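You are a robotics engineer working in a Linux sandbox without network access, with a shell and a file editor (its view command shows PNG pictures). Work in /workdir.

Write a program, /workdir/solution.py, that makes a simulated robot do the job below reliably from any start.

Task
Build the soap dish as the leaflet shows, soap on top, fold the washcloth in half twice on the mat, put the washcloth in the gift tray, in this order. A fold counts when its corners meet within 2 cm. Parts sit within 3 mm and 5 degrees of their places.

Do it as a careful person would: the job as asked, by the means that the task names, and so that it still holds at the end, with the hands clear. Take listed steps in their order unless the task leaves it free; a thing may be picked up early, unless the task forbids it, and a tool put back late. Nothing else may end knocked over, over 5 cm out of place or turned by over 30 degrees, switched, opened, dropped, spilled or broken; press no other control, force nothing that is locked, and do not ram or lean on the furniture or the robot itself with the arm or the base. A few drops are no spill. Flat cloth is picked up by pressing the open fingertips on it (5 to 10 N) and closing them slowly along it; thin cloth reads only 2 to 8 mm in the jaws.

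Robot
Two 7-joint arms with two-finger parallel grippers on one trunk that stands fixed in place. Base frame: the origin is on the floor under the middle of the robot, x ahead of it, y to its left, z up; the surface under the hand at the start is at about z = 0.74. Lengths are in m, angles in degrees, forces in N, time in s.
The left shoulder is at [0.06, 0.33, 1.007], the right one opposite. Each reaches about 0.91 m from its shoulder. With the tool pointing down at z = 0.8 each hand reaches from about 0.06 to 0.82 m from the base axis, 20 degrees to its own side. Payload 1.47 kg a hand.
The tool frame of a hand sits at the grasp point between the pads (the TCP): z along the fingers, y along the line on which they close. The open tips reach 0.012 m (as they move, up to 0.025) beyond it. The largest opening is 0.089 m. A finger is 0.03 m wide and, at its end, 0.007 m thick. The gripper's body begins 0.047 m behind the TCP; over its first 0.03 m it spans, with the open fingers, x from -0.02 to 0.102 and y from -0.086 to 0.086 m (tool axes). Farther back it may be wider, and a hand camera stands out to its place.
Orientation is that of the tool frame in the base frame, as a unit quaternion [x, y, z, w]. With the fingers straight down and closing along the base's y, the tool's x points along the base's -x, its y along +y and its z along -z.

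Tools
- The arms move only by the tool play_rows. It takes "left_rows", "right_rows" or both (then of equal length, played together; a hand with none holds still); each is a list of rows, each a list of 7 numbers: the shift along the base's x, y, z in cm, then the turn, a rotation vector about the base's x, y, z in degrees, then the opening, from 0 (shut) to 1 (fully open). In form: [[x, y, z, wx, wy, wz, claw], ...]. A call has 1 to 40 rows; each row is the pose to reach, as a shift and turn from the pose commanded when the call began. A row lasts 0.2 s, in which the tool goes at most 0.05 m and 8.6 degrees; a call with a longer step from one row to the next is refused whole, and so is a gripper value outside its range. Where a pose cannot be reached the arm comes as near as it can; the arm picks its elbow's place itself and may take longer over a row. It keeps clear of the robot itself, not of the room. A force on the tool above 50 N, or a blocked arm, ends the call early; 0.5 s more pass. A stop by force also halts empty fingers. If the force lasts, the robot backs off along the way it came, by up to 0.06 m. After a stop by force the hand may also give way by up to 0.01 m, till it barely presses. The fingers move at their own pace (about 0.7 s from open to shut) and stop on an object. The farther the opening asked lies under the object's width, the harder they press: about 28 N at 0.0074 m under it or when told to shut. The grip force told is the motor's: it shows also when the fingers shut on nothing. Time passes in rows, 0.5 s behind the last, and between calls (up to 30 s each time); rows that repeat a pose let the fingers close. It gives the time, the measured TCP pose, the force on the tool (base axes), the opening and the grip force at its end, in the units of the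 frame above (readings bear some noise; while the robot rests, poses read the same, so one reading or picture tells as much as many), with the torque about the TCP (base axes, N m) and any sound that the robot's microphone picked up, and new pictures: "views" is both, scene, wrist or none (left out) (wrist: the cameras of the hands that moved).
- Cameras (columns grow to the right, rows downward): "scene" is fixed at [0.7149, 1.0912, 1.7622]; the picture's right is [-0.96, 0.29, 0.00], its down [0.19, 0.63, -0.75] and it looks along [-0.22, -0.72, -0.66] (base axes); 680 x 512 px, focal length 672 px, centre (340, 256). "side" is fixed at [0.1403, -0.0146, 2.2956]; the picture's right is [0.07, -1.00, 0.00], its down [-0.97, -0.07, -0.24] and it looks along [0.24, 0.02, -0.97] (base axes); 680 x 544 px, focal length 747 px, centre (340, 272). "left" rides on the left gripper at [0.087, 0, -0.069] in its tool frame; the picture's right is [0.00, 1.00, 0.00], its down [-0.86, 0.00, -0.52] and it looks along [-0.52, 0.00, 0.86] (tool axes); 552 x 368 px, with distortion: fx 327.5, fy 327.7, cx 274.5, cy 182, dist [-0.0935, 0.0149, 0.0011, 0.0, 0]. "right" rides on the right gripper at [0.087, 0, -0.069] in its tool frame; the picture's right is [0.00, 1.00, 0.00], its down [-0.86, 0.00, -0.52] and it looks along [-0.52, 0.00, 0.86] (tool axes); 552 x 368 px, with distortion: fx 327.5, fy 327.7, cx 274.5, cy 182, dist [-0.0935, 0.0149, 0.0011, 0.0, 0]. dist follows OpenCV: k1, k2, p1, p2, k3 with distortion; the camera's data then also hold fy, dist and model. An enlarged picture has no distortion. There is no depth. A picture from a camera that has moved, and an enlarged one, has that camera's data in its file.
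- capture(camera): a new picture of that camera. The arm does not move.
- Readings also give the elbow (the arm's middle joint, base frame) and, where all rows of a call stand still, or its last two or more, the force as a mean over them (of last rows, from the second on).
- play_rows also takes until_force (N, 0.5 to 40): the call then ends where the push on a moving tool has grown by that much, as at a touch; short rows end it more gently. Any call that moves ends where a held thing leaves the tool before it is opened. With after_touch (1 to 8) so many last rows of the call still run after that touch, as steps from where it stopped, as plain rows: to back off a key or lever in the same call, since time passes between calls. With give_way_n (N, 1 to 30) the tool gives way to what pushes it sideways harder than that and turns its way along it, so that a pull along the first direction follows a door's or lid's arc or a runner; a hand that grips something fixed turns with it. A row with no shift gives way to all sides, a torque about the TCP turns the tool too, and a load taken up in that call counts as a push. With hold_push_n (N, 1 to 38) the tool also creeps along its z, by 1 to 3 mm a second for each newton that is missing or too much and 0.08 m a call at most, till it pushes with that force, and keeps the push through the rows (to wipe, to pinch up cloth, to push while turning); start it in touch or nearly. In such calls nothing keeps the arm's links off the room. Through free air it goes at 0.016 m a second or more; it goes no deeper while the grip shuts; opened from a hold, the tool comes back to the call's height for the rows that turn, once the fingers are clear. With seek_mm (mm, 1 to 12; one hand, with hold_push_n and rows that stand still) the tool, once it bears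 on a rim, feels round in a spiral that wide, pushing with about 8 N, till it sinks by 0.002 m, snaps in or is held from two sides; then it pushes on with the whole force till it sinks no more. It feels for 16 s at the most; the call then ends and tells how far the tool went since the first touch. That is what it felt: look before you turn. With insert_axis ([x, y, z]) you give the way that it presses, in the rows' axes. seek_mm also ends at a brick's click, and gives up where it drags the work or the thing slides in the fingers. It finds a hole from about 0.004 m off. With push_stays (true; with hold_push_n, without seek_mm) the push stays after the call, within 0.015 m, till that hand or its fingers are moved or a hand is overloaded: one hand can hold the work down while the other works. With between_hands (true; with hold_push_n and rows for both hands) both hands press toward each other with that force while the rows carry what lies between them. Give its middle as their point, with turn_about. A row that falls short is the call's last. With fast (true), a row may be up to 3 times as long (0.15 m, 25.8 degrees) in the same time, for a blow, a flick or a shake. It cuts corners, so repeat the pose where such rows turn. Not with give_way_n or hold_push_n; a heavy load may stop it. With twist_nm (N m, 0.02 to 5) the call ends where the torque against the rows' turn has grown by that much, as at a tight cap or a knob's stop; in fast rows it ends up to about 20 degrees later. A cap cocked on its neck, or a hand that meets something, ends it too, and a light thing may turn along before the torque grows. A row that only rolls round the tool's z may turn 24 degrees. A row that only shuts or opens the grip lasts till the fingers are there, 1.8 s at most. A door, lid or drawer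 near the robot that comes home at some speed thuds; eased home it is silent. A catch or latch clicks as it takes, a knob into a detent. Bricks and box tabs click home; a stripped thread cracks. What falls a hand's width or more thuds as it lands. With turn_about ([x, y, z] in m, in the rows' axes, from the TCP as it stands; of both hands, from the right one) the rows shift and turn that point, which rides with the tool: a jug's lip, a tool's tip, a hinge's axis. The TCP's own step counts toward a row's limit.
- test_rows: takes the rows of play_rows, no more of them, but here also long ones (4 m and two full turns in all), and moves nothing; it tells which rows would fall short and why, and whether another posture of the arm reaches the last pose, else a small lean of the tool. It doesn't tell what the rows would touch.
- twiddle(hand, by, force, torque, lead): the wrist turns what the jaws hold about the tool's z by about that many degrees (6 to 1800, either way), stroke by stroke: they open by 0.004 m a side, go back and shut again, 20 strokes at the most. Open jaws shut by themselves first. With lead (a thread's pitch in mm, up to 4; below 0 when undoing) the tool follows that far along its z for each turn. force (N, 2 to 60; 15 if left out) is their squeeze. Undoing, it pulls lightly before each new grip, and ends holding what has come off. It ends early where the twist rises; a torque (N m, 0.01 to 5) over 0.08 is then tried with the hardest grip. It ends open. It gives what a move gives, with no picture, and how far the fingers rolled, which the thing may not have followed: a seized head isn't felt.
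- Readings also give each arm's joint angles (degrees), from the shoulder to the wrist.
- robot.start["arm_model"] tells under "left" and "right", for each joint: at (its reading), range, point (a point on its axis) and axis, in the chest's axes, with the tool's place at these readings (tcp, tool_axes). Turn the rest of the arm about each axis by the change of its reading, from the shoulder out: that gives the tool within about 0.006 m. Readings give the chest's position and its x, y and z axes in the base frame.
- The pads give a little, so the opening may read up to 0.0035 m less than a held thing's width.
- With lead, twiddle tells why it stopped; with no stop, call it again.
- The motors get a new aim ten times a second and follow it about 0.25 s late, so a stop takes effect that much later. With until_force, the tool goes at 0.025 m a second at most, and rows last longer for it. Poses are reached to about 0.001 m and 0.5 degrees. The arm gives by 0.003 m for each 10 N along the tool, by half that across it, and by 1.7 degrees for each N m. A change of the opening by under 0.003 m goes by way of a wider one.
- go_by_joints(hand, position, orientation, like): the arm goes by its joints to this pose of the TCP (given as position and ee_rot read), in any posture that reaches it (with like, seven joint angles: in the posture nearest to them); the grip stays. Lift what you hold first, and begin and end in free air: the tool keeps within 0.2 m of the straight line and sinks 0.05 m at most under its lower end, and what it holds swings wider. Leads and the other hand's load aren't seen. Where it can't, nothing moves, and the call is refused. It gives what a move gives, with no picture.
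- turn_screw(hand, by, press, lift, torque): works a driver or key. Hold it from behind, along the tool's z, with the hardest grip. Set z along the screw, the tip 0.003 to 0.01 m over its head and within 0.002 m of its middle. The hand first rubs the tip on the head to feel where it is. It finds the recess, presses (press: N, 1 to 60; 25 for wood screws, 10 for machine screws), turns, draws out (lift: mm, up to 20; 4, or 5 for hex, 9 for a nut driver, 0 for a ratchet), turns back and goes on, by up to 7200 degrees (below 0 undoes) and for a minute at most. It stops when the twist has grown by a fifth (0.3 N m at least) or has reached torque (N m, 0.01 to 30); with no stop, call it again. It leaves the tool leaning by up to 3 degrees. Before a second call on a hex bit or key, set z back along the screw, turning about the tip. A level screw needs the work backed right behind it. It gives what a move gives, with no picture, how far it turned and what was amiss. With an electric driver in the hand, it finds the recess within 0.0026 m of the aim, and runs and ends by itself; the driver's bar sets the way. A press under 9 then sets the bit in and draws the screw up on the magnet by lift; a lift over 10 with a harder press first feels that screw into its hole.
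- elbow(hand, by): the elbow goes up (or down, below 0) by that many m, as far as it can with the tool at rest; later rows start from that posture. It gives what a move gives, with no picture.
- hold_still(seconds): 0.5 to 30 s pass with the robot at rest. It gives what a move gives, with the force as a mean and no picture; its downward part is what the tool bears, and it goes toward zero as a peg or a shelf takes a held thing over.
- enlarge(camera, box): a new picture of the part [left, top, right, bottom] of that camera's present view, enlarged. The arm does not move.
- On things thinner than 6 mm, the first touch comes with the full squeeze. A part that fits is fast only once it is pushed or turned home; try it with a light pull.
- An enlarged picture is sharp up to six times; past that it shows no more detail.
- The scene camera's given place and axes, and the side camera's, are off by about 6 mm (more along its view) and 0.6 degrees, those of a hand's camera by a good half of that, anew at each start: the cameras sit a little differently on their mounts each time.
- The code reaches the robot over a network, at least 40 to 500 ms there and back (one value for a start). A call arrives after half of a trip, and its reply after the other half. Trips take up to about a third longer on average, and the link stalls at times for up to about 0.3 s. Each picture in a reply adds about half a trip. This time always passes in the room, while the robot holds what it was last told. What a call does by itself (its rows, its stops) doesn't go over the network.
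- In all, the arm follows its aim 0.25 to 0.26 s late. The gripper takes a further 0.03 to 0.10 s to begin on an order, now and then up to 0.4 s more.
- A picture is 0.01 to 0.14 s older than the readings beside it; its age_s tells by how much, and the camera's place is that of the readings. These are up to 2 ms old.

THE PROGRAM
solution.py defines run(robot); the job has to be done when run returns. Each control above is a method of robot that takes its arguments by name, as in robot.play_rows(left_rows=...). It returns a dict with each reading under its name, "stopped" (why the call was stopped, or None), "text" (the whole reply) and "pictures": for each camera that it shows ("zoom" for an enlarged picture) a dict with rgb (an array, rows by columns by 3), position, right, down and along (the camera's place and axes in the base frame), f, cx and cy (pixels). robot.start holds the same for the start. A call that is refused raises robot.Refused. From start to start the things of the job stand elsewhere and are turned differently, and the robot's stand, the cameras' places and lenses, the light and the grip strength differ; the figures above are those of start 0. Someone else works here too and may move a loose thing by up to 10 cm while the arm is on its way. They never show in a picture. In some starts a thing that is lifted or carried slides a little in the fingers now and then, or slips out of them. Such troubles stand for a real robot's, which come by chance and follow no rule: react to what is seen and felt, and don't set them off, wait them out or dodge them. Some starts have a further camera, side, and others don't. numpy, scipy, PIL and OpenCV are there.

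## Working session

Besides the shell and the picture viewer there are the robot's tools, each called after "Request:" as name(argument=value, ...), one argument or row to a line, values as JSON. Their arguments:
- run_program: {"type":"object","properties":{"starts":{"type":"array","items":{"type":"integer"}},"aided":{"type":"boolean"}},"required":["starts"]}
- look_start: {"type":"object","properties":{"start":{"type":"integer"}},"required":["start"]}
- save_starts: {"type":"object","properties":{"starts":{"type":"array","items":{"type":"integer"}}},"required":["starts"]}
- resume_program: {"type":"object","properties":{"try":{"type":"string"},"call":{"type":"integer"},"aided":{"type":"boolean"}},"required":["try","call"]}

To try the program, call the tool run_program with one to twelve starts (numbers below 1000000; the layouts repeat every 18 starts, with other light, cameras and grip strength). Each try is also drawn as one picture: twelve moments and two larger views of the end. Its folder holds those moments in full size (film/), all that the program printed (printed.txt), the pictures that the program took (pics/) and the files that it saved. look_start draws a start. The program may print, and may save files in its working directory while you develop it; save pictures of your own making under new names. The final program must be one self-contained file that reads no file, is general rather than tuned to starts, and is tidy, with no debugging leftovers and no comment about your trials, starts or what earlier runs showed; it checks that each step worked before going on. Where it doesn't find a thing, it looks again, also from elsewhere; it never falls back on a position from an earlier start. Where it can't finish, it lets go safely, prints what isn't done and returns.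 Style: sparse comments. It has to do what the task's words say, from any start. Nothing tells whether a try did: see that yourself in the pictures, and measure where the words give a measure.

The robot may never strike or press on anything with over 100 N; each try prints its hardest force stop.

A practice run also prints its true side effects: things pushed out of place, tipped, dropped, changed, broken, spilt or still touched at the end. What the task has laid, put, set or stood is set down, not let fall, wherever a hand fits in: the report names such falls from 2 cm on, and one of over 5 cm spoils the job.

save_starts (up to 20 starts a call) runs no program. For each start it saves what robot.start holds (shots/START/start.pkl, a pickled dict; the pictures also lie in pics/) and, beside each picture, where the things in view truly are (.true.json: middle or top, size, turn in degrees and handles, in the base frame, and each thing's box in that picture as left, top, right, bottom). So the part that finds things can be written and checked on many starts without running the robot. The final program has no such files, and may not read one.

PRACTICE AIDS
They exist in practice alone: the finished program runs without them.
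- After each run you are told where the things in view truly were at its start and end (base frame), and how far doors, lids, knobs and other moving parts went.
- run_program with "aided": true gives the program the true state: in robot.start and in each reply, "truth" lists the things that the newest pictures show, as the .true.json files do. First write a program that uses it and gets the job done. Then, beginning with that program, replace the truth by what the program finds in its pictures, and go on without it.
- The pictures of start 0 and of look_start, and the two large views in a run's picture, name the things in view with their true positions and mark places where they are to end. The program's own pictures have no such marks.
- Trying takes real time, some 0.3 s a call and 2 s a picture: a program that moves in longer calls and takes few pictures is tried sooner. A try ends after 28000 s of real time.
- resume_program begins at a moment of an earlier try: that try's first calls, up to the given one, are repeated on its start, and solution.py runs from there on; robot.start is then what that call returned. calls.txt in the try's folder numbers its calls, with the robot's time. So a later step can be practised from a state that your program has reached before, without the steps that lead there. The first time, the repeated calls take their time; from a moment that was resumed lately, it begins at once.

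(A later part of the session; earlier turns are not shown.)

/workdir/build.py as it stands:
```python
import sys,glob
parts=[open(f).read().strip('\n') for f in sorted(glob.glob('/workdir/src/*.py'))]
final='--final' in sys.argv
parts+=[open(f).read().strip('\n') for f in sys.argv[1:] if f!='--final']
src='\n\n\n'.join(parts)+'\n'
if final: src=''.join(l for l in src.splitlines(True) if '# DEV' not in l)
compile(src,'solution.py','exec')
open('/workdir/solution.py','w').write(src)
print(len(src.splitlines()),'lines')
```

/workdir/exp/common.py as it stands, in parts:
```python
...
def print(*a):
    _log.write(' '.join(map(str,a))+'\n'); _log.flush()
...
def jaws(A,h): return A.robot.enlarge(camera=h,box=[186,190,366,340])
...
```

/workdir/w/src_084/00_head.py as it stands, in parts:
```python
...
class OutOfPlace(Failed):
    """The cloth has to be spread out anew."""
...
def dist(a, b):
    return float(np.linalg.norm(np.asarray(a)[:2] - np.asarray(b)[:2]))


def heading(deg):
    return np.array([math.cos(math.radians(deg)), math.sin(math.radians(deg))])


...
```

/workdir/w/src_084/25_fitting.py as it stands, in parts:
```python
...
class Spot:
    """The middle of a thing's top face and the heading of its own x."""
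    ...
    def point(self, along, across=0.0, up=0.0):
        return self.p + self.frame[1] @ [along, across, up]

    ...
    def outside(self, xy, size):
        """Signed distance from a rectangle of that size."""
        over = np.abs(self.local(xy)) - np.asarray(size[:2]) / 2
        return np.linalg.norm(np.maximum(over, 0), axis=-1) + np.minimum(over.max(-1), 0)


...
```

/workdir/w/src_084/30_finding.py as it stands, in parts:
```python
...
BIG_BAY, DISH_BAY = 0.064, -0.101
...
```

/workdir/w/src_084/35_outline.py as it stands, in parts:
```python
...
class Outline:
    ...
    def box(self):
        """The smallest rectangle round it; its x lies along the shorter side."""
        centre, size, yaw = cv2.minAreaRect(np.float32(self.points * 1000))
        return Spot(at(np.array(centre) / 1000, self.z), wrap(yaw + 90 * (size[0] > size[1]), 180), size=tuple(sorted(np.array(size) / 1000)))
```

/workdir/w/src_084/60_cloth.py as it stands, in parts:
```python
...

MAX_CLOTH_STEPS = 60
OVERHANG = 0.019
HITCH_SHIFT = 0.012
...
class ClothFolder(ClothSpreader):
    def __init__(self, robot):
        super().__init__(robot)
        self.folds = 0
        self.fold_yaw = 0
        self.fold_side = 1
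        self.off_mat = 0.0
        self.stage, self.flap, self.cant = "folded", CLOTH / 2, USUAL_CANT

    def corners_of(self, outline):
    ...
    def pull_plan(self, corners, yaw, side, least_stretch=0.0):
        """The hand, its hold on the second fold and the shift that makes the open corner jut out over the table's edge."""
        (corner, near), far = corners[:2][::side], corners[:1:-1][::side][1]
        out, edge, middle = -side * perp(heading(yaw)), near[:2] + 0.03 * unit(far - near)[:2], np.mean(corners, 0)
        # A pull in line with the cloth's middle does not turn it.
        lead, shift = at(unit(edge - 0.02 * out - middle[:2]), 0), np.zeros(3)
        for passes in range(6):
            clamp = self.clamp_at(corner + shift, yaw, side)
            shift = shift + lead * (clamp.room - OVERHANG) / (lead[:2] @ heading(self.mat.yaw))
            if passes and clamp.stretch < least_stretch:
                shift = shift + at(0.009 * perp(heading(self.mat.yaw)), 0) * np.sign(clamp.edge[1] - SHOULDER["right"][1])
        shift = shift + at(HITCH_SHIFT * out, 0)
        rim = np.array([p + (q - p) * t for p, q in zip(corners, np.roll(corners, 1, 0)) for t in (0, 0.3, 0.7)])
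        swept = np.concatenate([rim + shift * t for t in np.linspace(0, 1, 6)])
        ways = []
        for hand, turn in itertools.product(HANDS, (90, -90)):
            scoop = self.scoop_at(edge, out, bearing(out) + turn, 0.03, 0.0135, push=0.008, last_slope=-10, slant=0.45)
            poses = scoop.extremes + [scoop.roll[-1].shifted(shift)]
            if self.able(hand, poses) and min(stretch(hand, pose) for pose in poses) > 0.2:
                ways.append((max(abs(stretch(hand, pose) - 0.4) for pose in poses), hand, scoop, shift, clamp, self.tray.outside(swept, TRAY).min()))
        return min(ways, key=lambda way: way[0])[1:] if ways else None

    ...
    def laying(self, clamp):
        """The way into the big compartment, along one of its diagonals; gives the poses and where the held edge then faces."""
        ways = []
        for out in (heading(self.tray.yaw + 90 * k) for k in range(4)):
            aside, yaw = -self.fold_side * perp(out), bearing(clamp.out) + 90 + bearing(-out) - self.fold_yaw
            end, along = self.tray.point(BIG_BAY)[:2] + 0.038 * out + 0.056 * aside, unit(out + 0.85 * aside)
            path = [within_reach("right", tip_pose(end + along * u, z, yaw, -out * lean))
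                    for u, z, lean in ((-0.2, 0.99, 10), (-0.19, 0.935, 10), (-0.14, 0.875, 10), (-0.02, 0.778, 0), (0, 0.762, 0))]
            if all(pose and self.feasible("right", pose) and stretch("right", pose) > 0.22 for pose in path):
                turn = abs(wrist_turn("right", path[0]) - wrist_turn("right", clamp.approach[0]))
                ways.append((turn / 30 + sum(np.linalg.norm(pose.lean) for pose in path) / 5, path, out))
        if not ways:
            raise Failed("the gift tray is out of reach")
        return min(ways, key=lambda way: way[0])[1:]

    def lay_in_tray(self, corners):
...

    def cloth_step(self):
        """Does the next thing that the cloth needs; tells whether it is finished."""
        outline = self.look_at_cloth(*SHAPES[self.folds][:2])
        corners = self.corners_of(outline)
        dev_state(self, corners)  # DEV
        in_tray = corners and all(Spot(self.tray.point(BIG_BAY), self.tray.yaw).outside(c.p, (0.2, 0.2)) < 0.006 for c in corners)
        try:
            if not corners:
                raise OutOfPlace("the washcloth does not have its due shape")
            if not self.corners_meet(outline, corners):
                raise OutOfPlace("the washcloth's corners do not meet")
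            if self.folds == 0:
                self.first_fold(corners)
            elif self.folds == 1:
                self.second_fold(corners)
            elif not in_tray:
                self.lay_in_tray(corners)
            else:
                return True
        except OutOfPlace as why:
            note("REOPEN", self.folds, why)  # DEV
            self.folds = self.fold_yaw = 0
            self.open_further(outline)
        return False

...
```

View /workdir/w/ends084.png

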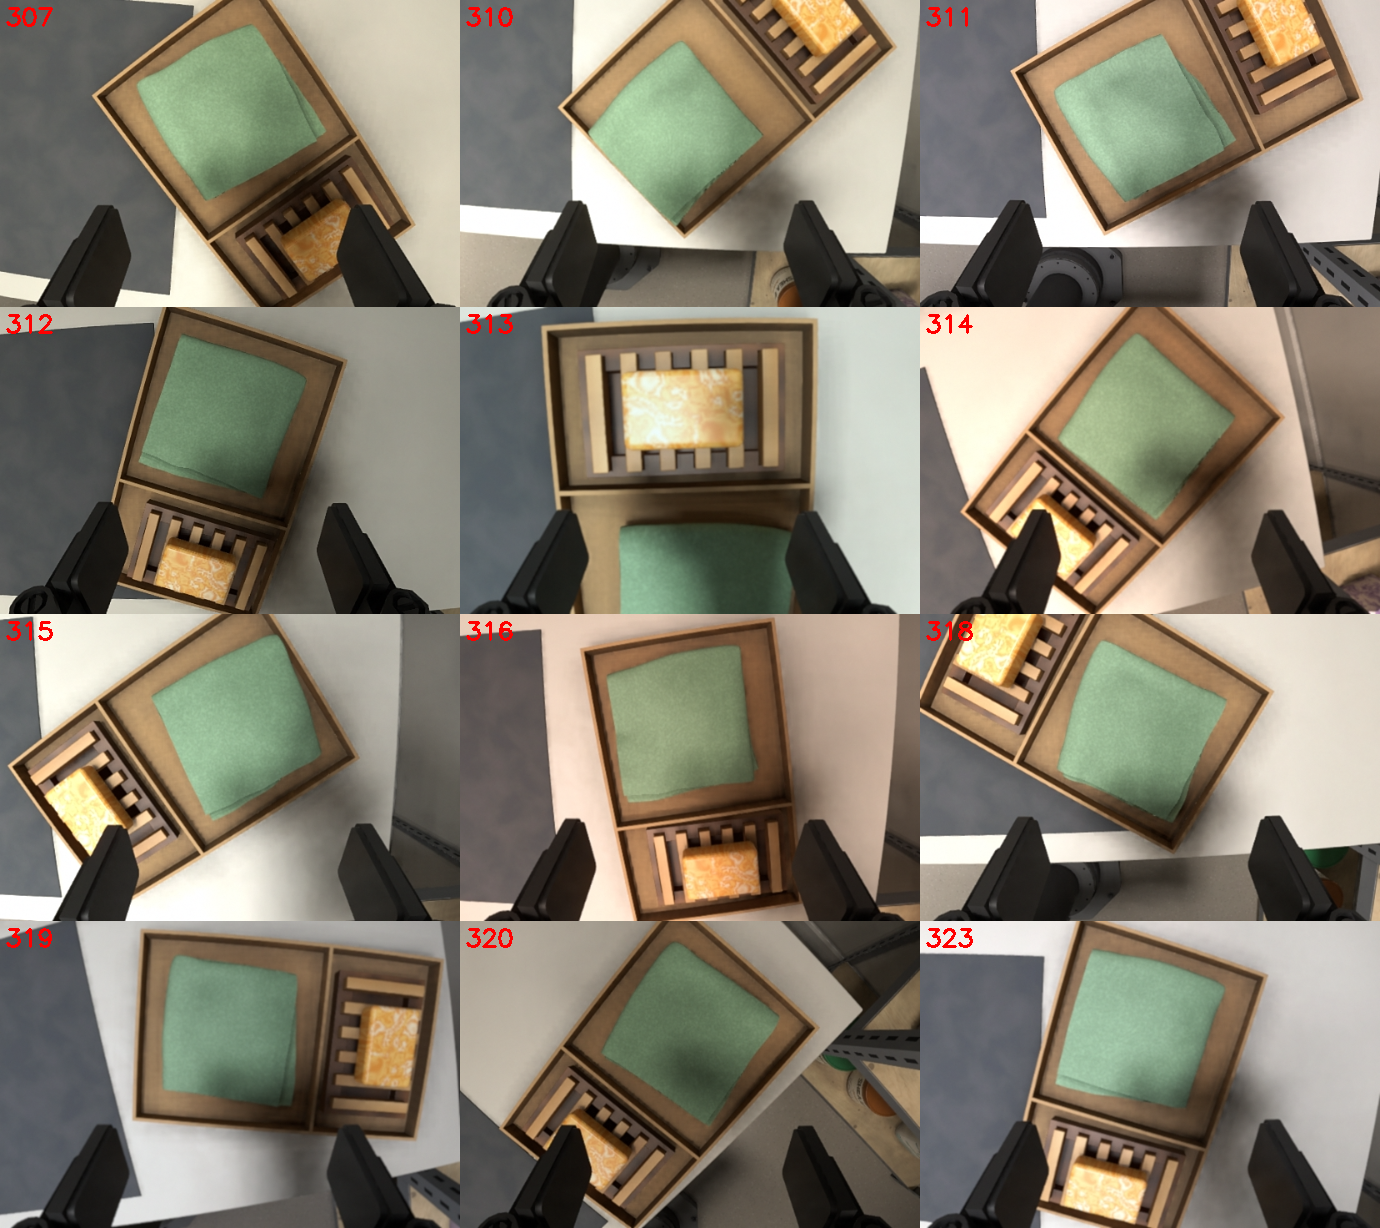

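```bash
cd /workdir; cat > w/t40.py <<'E'
import glob,re,numpy as np,math
for s in sorted(glob.glob('runs/08[1234]_start*')):
    try: L=open(s+'/log.txt').read().splitlines()
    except: continue
    tr=[l for l in L if re.search(r' tray <',l)]
    cl=[l for l in L if re.search(r' cloth 0',l)]
    cp=[l for l in L if ' clamp [[' in l]
    if not tr or not cl or not cp: continue
    m=re.search(r'<([-\d.]+),([-\d.]+),[-\d.]+ y([-\d.]+)',tr[-1]); x,y,yaw=map(float,m.groups())
    bay=np.array([x,y])+64*np.array([math.cos(math.radians(yaw)),math.sin(math.radians(yaw))])
    ms=re.findall(r'<([-\d.]+),([-\d.]+),[-\d.]+ y([-\d.]+)',cl[-1]); ms=np.array(ms,float)
    c=ms[0,:2]
    T=[l for l in L if l.strip().startswith('TRUE')]
    if not T: continue
    P=np.array(eval(re.search(r'TRUE (\[\[.*?\]\])',T[-1]).group(1)))
    pc=P[:,:2].mean(0)
    R=np.array([[math.cos(math.radians(yaw)),math.sin(math.radians(yaw))],[-math.sin(math.radians(yaw)),math.cos(math.radians(yaw))]])
    loc=(ms[1:,:2]-bay)@R.T
    pl=R@(pc-bay); cl_=R@(c-bay)
    print(s[5:], 'mid',np.round(cl_),'corner',np.round(pl),'toward corner',np.round(cl_*np.sign(pl)),'max',np.round(np.abs(loc).max(0)), cp[-1].split('clamp')[1][:60])
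E
python3 w/t40.py; tail -16 runs/084_start310/calls.txt | cut -c1-330
```

```text
081_start57 mid [ -1. -21.] corner [ 85. -71.] toward corner [-1. 21.] max [ 94. 104.]  [[0.4194 -0.06076] 178.2 0.02085] -1.793
081_start61 mid [  0. -23.] corner [ 74. -87.] toward corner [ 0. 23.] max [ 86. 104.]  [[0.3183 0.06847] 176.7 0.02225] -3.259
081_start63 mid [1. 1.] corner [-64. -77.] toward corner [-1. -1.] max [82. 86.]  [[0.3255 0.1199] 176.3 0.01492] -3.72
081_start64 mid [ 0. 18.] corner [-78.  78.] toward corner [-0. 18.] max [ 89. 104.]  [[0.2668 0.007485] -180 0.02387] 0.01321
081_start65 mid [-3. 27.] corner [-77.  91.] toward corner [ 3. 27.] max [ 84. 105.]  [[0.418 -0.1348] 176.7 0.02205] -3.284
081_start68 mid [-25.  -1.] corner [-94. -73.] toward corner [25.  1.] max [101.  84.]  [[0.2688 -0.1741] 170.1 0.02024] -9.947
081_start69 mid [-2. 16.] corner [78. 76.] toward corner [-2. 16.] max [89. 97.]  [[0.3689 0.02196] 177.7 0.02124] -2.342
081_start71 mid [-3.  7.] corner [-87.  58.] toward corner [3. 7.] max [95. 93.]  [[0.3227 0.1005] 173.3 0.01631] -6.698
082_start108 mid [-15.  -2.] corner [-82. -77.] toward corner [15.  2.] max [92. 85.]  [[0.3239 -0.04741] 179.9 0.01751] -0.1003
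082_start112 mid [ 3. -1.] corner [67. 75.] toward corner [ 3. -1.] max [91. 89.]  [[0.3245 -0.01947] -172.2 0.01548] 7.838
082_start113 mid [-1. -0.] corner [-79.  66.] toward corner [ 1. -0.] max [90. 83.]  [[0.4749 -0.09665] -172.1 0.01541] 7.864
082_start114 mid [4. 7.] corner [-76.  65.] toward corner [-4.  7.] max [93. 87.]  [[0.3774 0.1679] 179.3 0.01277] -0.676
082_start116 mid [-15.   0.] corner [-71. -83.] toward corner [15. -0.] max [103.  91.]  [[0.2729 0.02527] 172.6 0.01694] -7.354
082_start118 mid [-1. 12.] corner [-79.  76.] toward corner [ 1. 12.] max [87. 93.]  [[0.2672 0.02544] -173 0.02221] 7.005
082_start120 mid [8. 3.] corner [ 81. -58.] toward corner [ 8. -3.] max [92. 79.]  [[0.3787 0.04646] 176.4 0.01188] -3.646
082_start121 mid [0. 2.] corner [-79.  63.] toward corner [-0.  2.] max [88. 85.]  [[0.2791 -0.1025] -169 0.01038] 11.01
082_start122 mid [ 5. -6.] corner [-63. -79.] toward corner [-5.  6.] max [80. 87.]  [[0.281 -0.1403] -178.4 0.009847] 1.554
082_start124 mid [-1.  5.] corner [-63. -75.] toward corner [ 1. -5.] max [87. 94.]  [[0.2783 0.05866] -179.1 0.01268] 0.875
084_start307 mid [ 2. -5.] corner [-76. -70.] toward corner [-2.  5.] max [87. 78.]  [[0.3776 -0.02018] -174.5 0.01182] 5.474
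084_start310 mid [28. 10.] corner [94. 77.] toward corner [28. 10.] max [101.  89.]  [[0.3199 0.008384] 179.1 0.02138] -0.8661
084_start311 mid [-2.  8.] corner [-75.  76.] toward corner [2. 8.] max [81. 85.]  [[0.4725 -0.09038] -169.5 0.01656] 10.47
084_start312 mid [-2.  8.] corner [-69.  85.] toward corner [2. 8.] max [77. 87.]  [[0.3685 -0.02443] 167.2 0.02006] -12.77
084_start313 mid [10. 14.] corner [ 77. -61.] toward corner [ 10. -14.] max [87. 95.]  [[0.3219 0.06391] -169.2 0.01621] 10.76
084_start314 mid [-12.   3.] corner [-82. -72.] toward corner [12. -3.] max [88. 81.]  [[0.2672 0.03173] 167.5 0.02094] -12.47
084_start315 mid [ 12. -11.] corner [-67. -71.] toward corner [-12.  11.] max [98. 82.]  [[0.3216 0.1159] 174.2 0.01777] -5.777
084_start316 mid [ 3. 12.] corner [-69.  80.] toward corner [-3. 12.] max [80. 86.]  [[0.2693 0.007231] 178.9 0.02126] -1.054
084_start318 mid [ 0. -9.] corner [ 78. -71.] toward corner [0. 9.] max [85. 86.]  [[0.371 0.04086] 174.5 0.01864] -5.545
084_start319 mid [-4. -2.] corner [-70.  72.] toward corner [ 4. -2.] max [77. 82.]  [[0.2749 -0.09588] -173 0.01372] 6.981
084_start320 mid [ 2. -1.] corner [-65. -79.] toward corner [-2.  1.] max [84. 87.]  [[0.2731 -0.1272] 172.4 0.01615] -7.597
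084_start323 mid [1. 9.] corner [-70.  80.] toward corner [-1.  9.] max [80. 83.]  [[0.3178 0.1078] 169.3 0.02041] -10.71
326 665.9 s play_rows
327 668.2 s play_rows
328 670.2 s play_rows
329 675.1 s play_rows
330 675.2 s capture
331 678.3 s play_rows
332 682.5 s play_rows
333 687.7 s play_rows
334 690.1 s play_rows
335 692.2 s play_rows
336 694.2 s play_rows
337 695.7 s play_rows
338 696.5 s play_rows
339 697.5 s play_rows
340 698.3 s play_rows
341 700.3 s play_rows
```

```bash
cd /workdir; grep -E "PROBE|STATE|inset|clamp|pull |REOPEN|TROUBLE" runs/084_start311/log.txt | tail -24 | cut -c1-240; echo; for s in runs/084_start*; do echo $s $(grep -E "STATE 2" $s/log.txt | tail -1 | cut -d' ' -f9- | cut -c1-150) $(grep -E " inset " $s/log.txt | tail -1 | cut -d' ' -f3-) $(grep -E " sides " $s/log.txt | tail -1 | cut -d' ' -f5-); done
```

```text
#251 t516 TROUBLE the fingers did not take both layers flat
#258 t527 STATE 1 True top-bottom (-4,-0) (-4,-5)
#258 t527 inset [0 0]
#269 t549 PROBE arc P<557.6,-173.6,786.6 y-178.4 l-1.1,35.2> [-0.1 -0.2 -0.2] 0.0035 along [0, -5, -14, -23] across [0, -4, 1, 4] z [6, 14, 36, 25] xy 23
#271 t551 PROBE down P<558.3,-173.1,776.8 y-178.4 l-1.1,35.3> [-0.8 -0.6 1.6] 0.0035 along [0, -6, -15, -23] across [0, -4, 3, 5] z [6, 12, 26, 16] xy 23
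#273 t553 PROBE dragged P<558.6,-179.0,775.7 y-178.3 l-1.1,35.5> [-0.5 3.4 3.8] 0.0035 along [0, -2, -9, -18] across [0, -4, 2, 3] z [6, 12, 25, 15] xy 18
#277 t562 STATE 2 True order [2, 1, 0, 3] along [0, -2, -1, -16] across [0, -4, 1, 3] z [6, 12, 19, 24] xy 16 xyz 24
#277 t562 inset 0.017 flap 0.1504 open 0.1451 folded cant 20
#277 t562 clamp [[0.5251 -0.1537] -176.9 -0.03418] 3.133
#277 t562 pull left [0.5404 -0.02805 0.7412] [-0.05398 0.06666 0] 183.1
#286 t576 PROBE hitched P<542.6,-53.5,779.6 y-176.7 l0.8,-10.3> [-1.2 4.7 6] 0.0084 along [0, -1, -1, -15] across [0, -4, 1, 4] z [6, 12, 19, 25] xy 16
#288 t578 PROBE pulled P<487.4,11.7,782.3 y-176.7 l0.6,-10.3> [-0.3 -0.9 0.5] 0.0076 along [0, -1, 1, -15] across [0, -4, 0, 1] z [1, 8, 16, 21] xy 16
#291 t584 STATE 2 True order [2, 1, 0, 3] along [0, 0, 1, -14] across [0, -3, 1, 2] z [2, 8, 16, 21] xy 15 xyz 24
#291 t584 inset 0.016 flap 0.1504 open 0.1439 pulled cant 20
#291 t584 clamp [[0.4816 -0.1007] -173.1 0.008193] 6.896
#291 t584 pull left [0.4922 0.02103 0.74] [-0.01221 0.02199 0] 186.9
#300 t598 PROBE hitched P<494.8,-6.0,774.6 y-173.1 l1.1,-10.1> [-1.4 2.6 6.9] 0.0097 along [0, 0, 0, -15] across [0, -4, 0, 0] z [3, 9, 16, 21] xy 15
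#302 t599 PROBE pulled P<481.4,16.4,778.4 y-173.2 l0.9,-10.1> [0.1 0.1 0.5] 0.0097 along [0, -1, 2, -14] across [0, -5, -2, -3] z [-8, -1, 9, 13] xy 15
#304 t604 STATE 2 True order [2, 1, 0, 3] along [0, 0, 1, -15] across [0, -5, -3, -4] z [-8, -1, 10, 13] xy 16 xyz 26
#304 t604 inset 0.01503 flap 0.1504 open 0.1421 pulled cant 20
#304 t604 clamp [[0.4725 -0.09038] -169.5 0.01656] 10.47
#313 t625 PROBE shut P<478.2,-88.9,777.1 y-71.1 l48.2,-6.6> [0.8 0 1.1] 0.0094 along [0, -2, -3, -22] across [0, -7, -5, -13] z [34, 43, 47, 47] xy 25
#319 t643 STATE 2 True order [2, 1, 0, 3] along [0, -1, -2, -19] across [0, -11, -9, -12] z [8, 15, 23, 27] xy 23 xyz 30
#319 t643 inset 0.01476 flap 0.1504 open 0.1423 laid cant 19.91

runs/084_start307 3, 0] along [0, 4, 7, -9] across [0, -7, -4, -6] z [8, 13, 18, 32] xy 16 xyz 26 inset 0.01414 flap 0.1562 open 0.1405 laid cant 8.739 [0.152 0.156 0.141 0.142] 0.9181
runs/084_start310 1, 2] along [0, 11, 9, -1] across [0, 0, 5, 4] z [28, 34, 42, 47] xy 13 xyz 20 inset 0.00922 flap 0.1543 open 0.1471 laid cant 6.842 [0.152 0.153 0.147 0.144] 0.9023
runs/084_start311 0, 3] along [0, -1, -2, -19] across [0, -11, -9, -12] z [8, 15, 23, 27] xy 23 xyz 30 inset 0.01476 flap 0.1504 open 0.1423 laid cant 19.91 [0.151 0.146 0.142 0.135] 0.9002
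runs/084_start312 1, 0] along [0, 9, 9, -5] across [0, 1, 0, 2] z [9, 15, 23, 30] xy 15 xyz 22 inset 0.01393 flap 0.157 open 0.1504 laid cant 6.702 [0.15 0.153 0.15 0.148] 0.9417
runs/084_start313 2, 3] along [0, 12, 13, 3] across [0, -1, -2, -3] z [9, 14, 21, 33] xy 14 xyz 24 inset 0.007 flap 0.16 open 0.1408 laid cant 0 [0.153 0.158 0.141 0.139] 0.9084
runs/084_start314 1, 0] along [0, 11, 8, -1] across [0, 0, 1, 3] z [7, 13, 19, 29] xy 13 xyz 22 inset 0 flap 0.1553 open 0.1513 laid cant 4.951 [0.15 0.148 0.151 0.146] 0.9314
runs/084_start315 2, 1] along [0, 8, 9, -2] across [0, -5, -8, -11] z [8, 12, 19, 28] xy 13 xyz 23 inset 0.0103 flap 0.1561 open 0.1419 laid cant 3.62 [0.151 0.154 0.142 0.139] 0.9082
runs/084_start316 3, 2] along [0, 9, 7, -4] across [0, -7, -12, -14] z [7, 12, 18, 27] xy 14 xyz 24 inset 0.009 flap 0.1584 open 0.1446 laid cant 0 [0.15 0.145 0.145 0.152] 0.9154
runs/084_start318 1, 0] along [0, 5, 4, -8] across [0, -12, -13, -9] z [9, 12, 18, 30] xy 13 xyz 24 inset 0.009434 flap 0.1404 open 0.1499 laid cant 13 [0.147 0.145 0.15 0.151] 0.9188
runs/084_start319 0, 3] along [0, 2, 4, -13] across [0, 5, 1, 0] z [7, 13, 19, 25] xy 16 xyz 22 inset 0.01487 flap 0.156 open 0.1461 laid cant 10.88 [0.151 0.148 0.146 0.136] 0.9166
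runs/084_start320 0, 3] along [0, 10, 12, 5] across [0, 0, 2, 3] z [7, 14, 22, 28] xy 13 xyz 22 inset 0.006325 flap 0.1535 open 0.1506 laid cant 8.289 [0.151 0.152 0.151 0.146] 0.9446
runs/084_start323 1, 2] along [0, 15, 16, 3] across [0, 1, 2, 2] z [9, 14, 21, 27] xy 16 xyz 20 inset 0.013 flap 0.1586 open 0.1494 laid cant 2.5 [0.151 0.153 0.149 0.142] 0.9213
```

```bash
cd /workdir; cat src/70_run.py; grep -n "def inset_at" -A32 src/35_outline.py
```

```text
# ---------------------------------------------------------------- the whole job

class Job(ClothFolder):
    def check_dish(self):
        """Makes sure that the soap has stayed in its place, and sets it right if not."""
        for _ in range(4):
            try:
                soap, error = self.soap_error()
                if soap and error < 1.55:
                    return
                self.add_soap(soap or self.locate_soap())
            except Failed as trouble:
                note("TROUBLE", trouble)  # DEV
                self.let_go("right")
                self.locate_dish()
        raise Failed("the soap does not stay in its place")

    def stand_clear(self):
        for hand in list(self.held):
            self.let_go(hand)
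        self.free_hands()
        if self.mat:
            self.travel({"right": self.parking("right")})


def run(robot):
    job = Job(robot)
    steps = [("building the soap dish", job.build_dish),
             ("folding the washcloth and laying it in the tray", job.fold_cloth),
             ("the last check of the dish", job.check_dish)]
    try:
        while steps:
            steps[0][1]()
            note("DISH DONE" if len(steps) == 3 else "STEP DONE")  # DEV
            del steps[0]
        print("All done.")
        note("ALL DONE")  # DEV
    except Exception as trouble:
        print(f"Stopped: {trouble}. Not done: {'; '.join(name for name, _ in steps)}.")
        note("FAILED", trouble, __import__("traceback").format_exc())  # DEV
    try:
        job.stand_clear()
    except Failed as trouble:
        print(f"The hands are not parked, as {trouble}.")
84:    def inset_at(self, corner):
85-        """How far inside the outline the edge of an upper layer runs near that corner; it shows as a thin dark line."""
86-        plan = Plan(self.view, corner.p, 0.1, self.z + 0.004)
87-        inside = cv2.fillPoly(np.zeros(plan.seen.shape, np.uint8), [np.int32(plan.cells(self.points).round())], 1)
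88-        depth = ndimage.distance_transform_edt(inside) * plan.cell
89-        near = (depth > 0.006) & (np.linalg.norm(plan.points - corner.p, axis=-1) < 0.065)
90-        shade, gap = plan.sample(self.view.log[..., 1]), 1.6 * np.linalg.norm(self.view.origin - corner.p) / self.view.k[0, 0]
91-        dark = np.zeros(near.sum())
92-        for way in map(heading, range(0, 180, 6)):
93-            line = plan.points[near][:, None, :2] + np.linspace(-0.012, 0.012, 13)[:, None] * way
94-            left, middle, right = (self.view.sample(shade, plan.cells(line + k * gap * perp(way))) for k in (-1, 0, 1))
95-            bend = left + right - 2 * middle
96-            dark = np.maximum(dark, np.minimum(bend[:, :7].mean(1), bend[:, 6:].mean(1)))
97-        return float(np.sort(np.r_[np.zeros(4), depth[near][dark > 0.05]])[-4])
98-
99-    def box(self):
100-        """The smallest rectangle round it; its x lies along the shorter side."""
101-        centre, size, yaw = cv2.minAreaRect(np.float32(self.points * 1000))
102-        return Spot(at(np.array(centre) / 1000, self.z), wrap(yaw + 90 * (size[0] > size[1]), 180), size=tuple(sorted(np.array(size) / 1000)))
```

```bash
cd /workdir; cat > w/t41.py <<'E'
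import glob,re,numpy as np
rows=[]
for s in sorted(glob.glob('runs/08[24]_start*')):
    L=open(s+'/log.txt').read().splitlines()
    for i,l in enumerate(L):
        if 'PROBE shut' in l:
            nxt=[m for m in L[i+1:i+12] if 'STATE' in m or ' inset ' in m or 'REOPEN' in m or 'TROUBLE' in m or ' sides ' in m]
            print(s[5:], ' | '.join(re.sub(r'^#\d+ t\d+ ','',m)[:120] for m in nxt[:4]).replace('STATE 2 True order','').replace('sides 2','')[:260])
E
python3 w/t41.py; for s in runs/083_start*; do echo $s $(grep -E " inset " $s/log.txt | tail -1 | cut -d' ' -f3-) $(grep -E " sides " $s/log.txt | tail -1 | cut -d' ' -f5-) $(grep -c REOPEN $s/log.txt) $(grep -c "REOPEN 2" $s/log.txt); done
```

```text
082_start108  [0.149 0.147 0.151 0.15] 0.9277 |  [3, 2, 1, 0] along [0, 10, 11, -4] across [0, -3, -2, -3] z [7, 12, 18, 29] xy 14 xyz 22 | inset 0.0117
082_start112  [0.157 0.155 0.149 0.152] 0.9313 |  [3, 0, 1, 2] along [0, 7, 22, 12] across [0, -1, -1, -1] z [9, 13, 20, 26] xy 22 xyz 25 | inset 0.00922
082_start113  [0.152 0.156 0.147 0.147] 0.9243 |  [0, 1, 2, 3] along [0, 12, 17, 5] across [0, 3, 4, 4] z [8, 11, 21, 32] xy 18 xyz 25 | inset 0.01063
082_start114  [0.145 0.152 0.152 0.149] 0.9163 |  [3, 2, 1, 0] along [0, 14, 20, 13] across [0, -4, -3, 7] z [9, 12, 17, 29] xy 20 xyz 25 | inset 0.01105
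082_start116  [0.152 0.15 0.137 0.154] 0.8482 |  [3, 2, 1, 0] along [0, 0, 7, -13] across [0, -2, 2, -7] z [33, 41, 47, 57] xy 22 xyz 28 | inset 0.01562 | REOPEN 2 the folded washcloth cannot be got to the table's edge
082_start116  [0.151 0.149 0.15 0.143] 0.9324 |  [3, 0, 1, 2] along [0, 17, 15, 3] across [0, -1, -1, -1] z [7, 11, 18, 27] xy 17 xyz 21 | inset 0.009434
082_start118  [0.15 0.147 0.145 0.149] 0.9236 |  [2, 3, 0, 1] along [0, 13, 15, 3] across [0, -5, -4, -3] z [7, 15, 20, 31] xy 15 xyz 24 | inset 0.007616
082_start120  [0.15 0.146 0.138 0.135] 0.8963 |  [0, 1, 2, 3] along [0, 30, 27, 14] across [0, 1, -10, -12] z [9, 9, 23, 37] xy 30 xyz 35 | inset 0.009434
082_start121  [0.15 0.149 0.149 0.143] 0.9285 |  [0, 1, 2, 3] along [0, 8, 9, -4] across [0, 0, 1, 4] z [7, 15, 20, 30] xy 13 xyz 24 | inset 0.01
082_start122  [0.152 0.152 0.145 0.131] 0.9016 |  [0, 1, 2, 3] along [0, 5, 9, -6] across [0, -7, -9, -9] z [7, 13, 19, 26] xy 15 xyz 22 | inset 0.01217
082_start124  [0.152 0.153 0.15 0.152] 0.9332 |  [1, 2, 3, 0] along [0, 7, 17, 8] across [0, 2, 2, 4] z [8, 13, 20, 32] xy 17 xyz 26 | inset 0.006083
084_start307  [0.152 0.156 0.141 0.142] 0.9181 |  [1, 2, 3, 0] along [0, 4, 7, -9] across [0, -7, -4, -6] z [8, 13, 18, 32] xy 16 xyz 26 | inset 0.01414 flap 0.1562 open 0.1405 laid cant 8.739
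084_start310  [0.152 0.153 0.147 0.144] 0.9023 |  [3, 0, 1, 2] along [0, 11, 9, -1] across [0, 0, 5, 4] z [28, 34, 42, 47] xy 13 xyz 20 | inset 0.00922 flap 0.1543 open 0.1471 laid cant 6.842
084_start311  [0.151 0.146 0.142 0.135] 0.9002 |  [2, 1, 0, 3] along [0, -1, -2, -19] across [0, -11, -9, -12] z [8, 15, 23, 27] xy 23 xyz 30 | inset 0.01476 flap 0.1504 open 0.1423 laid cant 19.91
084_start312  [0.15 0.153 0.15 0.148] 0.9417 |  [3, 2, 1, 0] along [0, 9, 9, -5] across [0, 1, 0, 2] z [9, 15, 23, 30] xy 15 xyz 22 | inset 0.01393 flap 0.157 open 0.1504 laid cant 6.702
084_start313  [0.153 0.158 0.141 0.139] 0.9084 |  [0, 1, 2, 3] along [0, 12, 13, 3] across [0, -1, -2, -3] z [9, 14, 21, 33] xy 14 xyz 24 | inset 0.007 flap 0.16 open 0.1408 laid cant 0
084_start314  [0.15 0.148 0.151 0.146] 0.9314 |  [3, 2, 1, 0] along [0, 11, 8, -1] across [0, 0, 1, 3] z [7, 13, 19, 29] xy 13 xyz 22 | inset 0 flap 0.1553 open 0.1513 laid cant 4.951
084_start315  [0.15 0.154 0.134 0.124] 0.8802 | STATE 2 False order [2, 3, 0, 1] along [0, 10, 7, -4] across [0, -9, -11, -13] z [7, 14, 20, 31] xy 14 xyz 28 | REOPEN 2 the washcloth does not have its due shape
084_start315  [0.151 0.154 0.142 0.139] 0.9082 |  [0, 3, 2, 1] along [0, 8, 9, -2] across [0, -5, -8, -11] z [8, 12, 19, 28] xy 13 xyz 23 | inset 0.0103 flap 0.1561 open 0.1419 laid cant 3.62
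084_start316  [0.15 0.145 0.145 0.152] 0.9154 |  [1, 0, 3, 2] along [0, 9, 7, -4] across [0, -7, -12, -14] z [7, 12, 18, 27] xy 14 xyz 24 | inset 0.009 flap 0.1584 open 0.1446 laid cant 0
084_start318  [0.147 0.145 0.15 0.151] 0.9188 |  [3, 2, 1, 0] along [0, 5, 4, -8] across [0, -12, -13, -9] z [9, 12, 18, 30] xy 13 xyz 24 | inset 0.009434 flap 0.1404 open 0.1499 laid cant 13
084_start319  [0.151 0.148 0.146 0.136] 0.9166 |  [2, 1, 0, 3] along [0, 2, 4, -13] across [0, 5, 1, 0] z [7, 13, 19, 25] xy 16 xyz 22 | inset 0.01487 flap 0.156 open 0.1461 laid cant 10.88
084_start320  [0.151 0.152 0.151 0.146] 0.9446 |  [2, 1, 0, 3] along [0, 10, 12, 5] across [0, 0, 2, 3] z [7, 14, 22, 28] xy 13 xyz 22 | inset 0.006325 flap 0.1535 open 0.1506 laid cant 8.289
084_start323  [0.151 0.153 0.149 0.142] 0.9213 |  [3, 0, 1, 2] along [0, 15, 16, 3] across [0, 1, 2, 2] z [9, 14, 21, 27] xy 16 xyz 20 | inset 0.013 flap 0.1586 open 0.1494 laid cant 2.5
runs/083_start109 inset 0.01556 lag 0.004111 [0.151 0.144 0.142 0.135] 0.903 6 0
runs/083_start115 inset 0.008 lag 0.003901 [0.154 0.156 0.15 0.151] 0.9388 13 0
runs/083_start200 inset 0 lag 0.0063 [0.152 0.145 0.151 0.15] 0.9487 3 0
runs/083_start201 inset 0.01077 lag 0.00458 [0.151 0.154 0.152 0.149] 0.9457 3 0
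runs/083_start202 inset 0.008944 lag 0.004258 [0.151 0.154 0.144 0.142] 0.9193 12 1
runs/083_start205 inset 0.009 lag 0.005926 [0.152 0.153 0.151 0.143] 0.9195 5 0
runs/083_start207 inset 0 lag -0.00144 [0.15 0.148 0.149 0.139] 0.8845 4 0
runs/083_start209 inset 0.009055 lag 0.004021 [0.15 0.148 0.15 0.153] 0.9446 3 0
runs/083_start210 inset 0.01077 lag 0.0008773 [0.146 0.154 0.149 0.146] 0.9198 10 1
runs/083_start213 inset 0.009487 lag 0.005264 [0.15 0.15 0.15 0.149] 0.936 2 0
runs/083_start214 inset 0.008544 lag 0.003904 [0.151 0.143 0.152 0.143] 0.9328 2 0
runs/083_start215 inset 0.009 lag 0.004806 [0.152 0.149 0.152 0.152] 0.9329 3 0
```

```bash
cd /workdir; cat w/ed.py; python3 - <<'E'
exec(open('w/ed.py').read())
p='src/60_cloth.py'
s=open(p).read()
def rep(a,b):
    global s
    assert s.count(a)==1,(a,s.count(a))
    s=s.replace(a,b)
rep("MAX_CLOTH_STEPS = 60\n","MAX_CLOTH_STEPS = 80\nMAX_TIDYINGS = 2\n")
rep("        self.off_mat = 0.0\n","        self.off_mat = 0.0\n        self.tidyings = 0\n")
rep('''        ways = []
        for out in (heading(self.tray.yaw + 90 * k) for k in range(4)):
''','''        # An edge that hung farther over the table's edge lies deeper in the jaws.
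        ways, reach = [], np.interp(clamp.room, [0.012, 0.021], [0.037, 0.029])
        for out in (heading(self.tray.yaw + 90 * k) for k in range(4)):
''')
rep("[:2] + 0.038 * out + 0.056 * aside","[:2] + reach * out + 0.056 * aside")
rep('''    def cloth_step(self):
''','''    def beyond_bay(self, corners):
        return max(Spot(self.tray.point(BIG_BAY), self.tray.yaw).outside(corner.p, (0.196, 0.2)) for corner in corners)

    def lies_tidily(self, outline, corners):
        """Whether the cloth is clear of the rim and has its full outline, which a rucked layer would shrink."""
        girth = sum(dist(corners[i - 1].p, corners[i].p) for i in range(4))
        return self.beyond_bay(corners) < 0.002 and girth > 0.578 and outline.area > 0.895 * np.prod(outline.box().size)

    def cloth_step(self):
''')
rep('''        in_tray = corners and all(Spot(self.tray.point(BIG_BAY), self.tray.yaw).outside(c.p, (0.2, 0.2)) < 0.006 for c in corners)
''','')
rep('''            elif not in_tray:
                self.lay_in_tray(corners)
''','''            elif self.beyond_bay(corners) > 0.007:
                self.lay_in_tray(corners)
            elif self.tidyings < MAX_TIDYINGS and not self.lies_tidily(outline, corners):
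                self.tidyings += 1
                raise OutOfPlace("the washcloth lies untidily in the tray")
''')
open(p,'w').write(s)
E
grep -n "def outside" -A6 src/*.py; cat src/58_unfold.py | sed -n 1,400p
```

```text
def sub(p,*pairs):
    p='/workdir/src/'+p if '/' not in p else p
    s=open(p).read()
    for a,b in pairs:
        assert s.count(a)==1,(p,a,s.count(a)); s=s.replace(a,b)
    open(p,'w').write(s)
def cut(p,a,b,new):
    p='/workdir/src/'+p if '/' not in p else p
    s=open(p).read(); i=s.index(a); j=s.index(b,i) if b else len(s); open(p,'w').write(s[:i]+new+s[j:])
src/25_fitting.py:21:    def outside(self, xy, size):
src/25_fitting.py-22-        """Signed distance from a rectangle of that size."""
src/25_fitting.py-23-        over = np.abs(self.local(xy)) - np.asarray(size[:2]) / 2
src/25_fitting.py-24-        return np.linalg.norm(np.maximum(over, 0), axis=-1) + np.minimum(over.max(-1), 0)
src/25_fitting.py-25-
src/25_fitting.py-26-
src/25_fitting.py-27-def rim(corners, z=0.0, spacing=0.002):
# ---------------------------------------------------------------- opening the washcloth out

class ClothSpreader(ClothHandler):
    def __init__(self, robot):
        super().__init__(robot)
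        self.tried = []
        self.misses = 0

    def lane(self):
        """The y at which the open cloth lies nearest to the mat's middle, clear of the tray."""
        grid = np.array(list(itertools.product(np.linspace(-0.22, 0.14, 10), np.linspace(-0.15, 0.15, 7))))
        return next(y for y in np.arange(max(self.mat.p[1], -0.14), 1, 0.01)
                    if self.tray.outside(grid + [self.mat.p[0], y], TRAY).min() > 0.03)

    def promise(self, corner):
        return corner.score - 0.3 * sum(dist(corner.p, p) < 0.02 for p in self.tried)

    def trail(self, hand, goal, way, lead_in):
        """Draws the held cloth along that way to the goal, by these points and heights, and leaves it there."""
        start = self.aim[hand]
        yaw = min((azimuth(hand, goal) + np.clip((bearing(way) + side - azimuth(hand, goal)) % 360, 30, 330) for side in (90, -90)),
                  key=lambda yaw: abs(wrap(yaw - start.yaw)))
        points = lead_in + [(goal - 0.02 * way, 0.78), (goal, 0.758)]
        yaws = [start.yaw] + [yaw] * (len(points) - 1)
        self.draw({hand: [start.raised(0.04)] + [within_reach(hand, tip_pose(*point, yaw), most=70) for point, yaw in zip(points, yaws)]}, step=0.03)
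        out = perp(heading(yaw))
        self.leave_corners({hand: out * np.sign(out @ way)})
        self.cloth_at = goal - 0.15 * way

    def dangle(self, hand):
        """Lets the held cloth hang free and trails it along the table."""
        way, now = np.array([0.0, -SIDE[hand]]), self.aim[hand]
        goal = np.array([min(self.mat.p[0] - 0.07, 0.63), self.lane() - 0.06 if hand == "left" else min(self.lane() + 0.22, 0.25)])
        self.trail(hand, goal, way, [(now.p, max(now.p[2], 1.0)), (goal - 0.36 * way, 1.16), (goal - 0.33 * way, 1.1)])

    def drag_corner(self, outline, layered, pinched):
        """Draws a corner out of the heap, to where both hands reach the cloth."""
        goal = np.array([self.mat.p[0] - 0.08, self.lane() - 0.06])
        ways = [(self.promise(corner) - dist(corner.p, SHOULDER[hand]) + (corner.p[:2] - outline.centre) @ unit(goal - outline.centre)
                 - abs((corner.yaw + 90 * side - azimuth(hand, corner.p)) % 360 - 180) / 2000, hand, corner, side)
                for corner in outline.corners for hand in HANDS for side in (1, -1)]
        for _, hand, corner, side in sorted(ways, key=lambda way: -way[0]):
            if 40 < (corner.yaw + 90 * side - azimuth(hand, corner.p)) % 360 < 320 and self.corner_grip(hand, corner, side, pinched):
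                break
        else:
            raise Failed("the washcloth is out of reach")
        self.tried.append(corner.p)
        self.take_corners({hand: corner}, {hand: side}, pinched)
        if layered or hand == "right" or outline.centre[1] - goal[1] < 0.2:
            self.dangle(hand)
        else:
            middle = np.maximum(corner.point(0.04)[:2], [self.mat.p[0] - 0.15, -1])
            self.trail(hand, goal, unit(goal - middle), [(middle, 0.82)])

    def best_pair(self, outline, pinched):
        """Two corners that seem to share an edge, one for each hand, and the side on which each camera rides."""
        pairs = []
        for left, right in itertools.permutations(outline.corners, 2):
            line = left.p[:2] - right.p[:2]
            side = int(np.sign(perp(line) @ (left.p[:2] - outline.centre)))
            edge = len(outline.between(*(left, right)[::side])) * 0.001
            merit = (self.promise(left) + self.promise(right) - 6 * (edge - np.linalg.norm(line)) - 4 * abs(edge - CLOTH)
                     + 0.2 * side + 0.5 * (unit(line)[1] - 1))
            if merit > 1.3 and 0.19 < np.linalg.norm(line) < CLOTH + 0.025 and line[1] > 0.05:
                pairs.append((merit, {"left": left, "right": right}, {hand: SIDE[hand] * side for hand in HANDS}))
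        for merit, corners, sides in sorted(pairs, key=lambda pair: -pair[0]):
            if all(self.corner_grip(hand, corners[hand], sides[hand], pinched) for hand in HANDS):
                note("pair", merit, corners, sides)  # DEV
                return corners, sides
        return None

    def spread_out(self, corners, sides, pinched):
        """Hangs the cloth from two corners, pulls that edge straight and draws the cloth over the table's near edge."""
        self.tried += [corner.p for corner in corners.values()]
        self.take_corners(corners, sides, pinched)
        edge = Spot(np.array([self.mat.p[0] - 0.22, self.lane(), TABLE_Z]), 0)
        half = dist(*(self.pose(hand).p for hand in HANDS)) / 2 - 0.01
        self.draw_both({hand: self.aim[hand].raised(0.08) for hand in HANDS}, self.abreast(edge, 0.05, HANG_Z, half),
                       *[self.abreast(edge, -0.05, HANG_Z, half)] * 2, step=0.035)
        for _ in range(3):
            wide = self.abreast(edge, -0.05, HANG_Z, CLOTH / 2)
            reply = self.move_all({hand: [wide[hand]] for hand in HANDS}, step=0.002, until_force=2.5)
            half = dist(*(self.pose(hand).p for hand in HANDS)) / 2
            note("taut", half, [self.force(h) for h in HANDS], [self.opening(h) for h in HANDS])  # DEV
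            if not reply["stopped"] or self.force("right")[1] - self.force("left")[1] > 2:
                break
        if not all(map(self.has_cloth, HANDS)):
            raise Failed("the washcloth slipped out of the fingers")
        half, end = half - 0.002, CLOTH + 0.035
        self.draw_both(self.abreast(edge, -0.05, 0.86, half), self.abreast(edge, 0.05, 0.81, half),
                       self.abreast(edge, end - 0.04, 0.785, half, 120), self.abreast(edge, end, 0.758, half, 135), step=0.025)
        self.leave_corners({hand: heading(self.aim[hand].yaw + 90 * SIDE[hand]) for hand in HANDS})
        self.cloth_at, self.tried = edge.point(end - CLOTH / 2), []

    def open_further(self, outline):
        filled = outline.area / np.prod(outline.box().size)
        layered = outline.area < 0.6 * CLOTH ** 2 and filled > 0.85 or self.tray.outside(outline.centre, TRAY) < 0
        for pinched in (True,) if layered or self.misses % 2 else (False, True):
            pair = self.best_pair(outline, pinched)
            if pair:
                return self.spread_out(*pair, pinched)
        return self.drag_corner(outline, layered, layered or self.misses % 2 == 1)

    def free_hands(self):
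        """Lays down what hangs from a hand and takes both hands up, open."""
        holding = [hand for hand in HANDS if self.has_cloth(hand) and self.aim[hand].p[2] > 0.83][:self.misses < 3]
        for hand in HANDS:
            if hand not in holding:
                if self.has_cloth(hand) and not holding:
                    self.lower(hand, self.aim[hand].level(min(self.aim[hand].p[2], 0.83)), 6, 0.02)
                self.move(hand, *[self.aim[hand].raised(0.003, width=max(self.width[hand], 0.03))] * 2)
                self.move(hand, self.aim[hand].level(max(self.aim[hand].p[2], CRUISE)), step=0.02)
        for hand in holding:
            self.travel_all({other(hand): self.parking(other(hand))})
            self.dangle(hand)
```

```bash
cd /workdir; grep -n -E "MAX_TIDYINGS|tidyings|beyond_bay|lies_tidily|reach \* out" src/60_cloth.py; python3 build.py --final; python3 w/undef.py; grep -n -E "note\(|dev_|DEV|open\(|truth" solution.py; wc solution.py; python3 -c "import ast;ast.parse(open('solution.py').read())"; python3 -m pyflakes solution.py 2>&1 | head
```

```text
4:MAX_TIDYINGS = 2
22:        self.tidyings = 0
214:            end, along = self.tray.point(BIG_BAY)[:2] + reach * out + 0.056 * aside, unit(out + 0.85 * aside)
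256:    def beyond_bay(self, corners):
259:    def lies_tidily(self, outline, corners):
262:        return self.beyond_bay(corners) < 0.002 and girth > 0.578 and outline.area > 0.895 * np.prod(outline.box().size)
278:            elif self.beyond_bay(corners) > 0.007:
280:            elif self.tidyings < MAX_TIDYINGS and not self.lies_tidily(outline, corners):
281:                self.tidyings += 1
2157 lines
undefined {}
self attrs set()
unused [] []
  2157  12671 110029 solution.py
python3.13: No module named pyflakes
```

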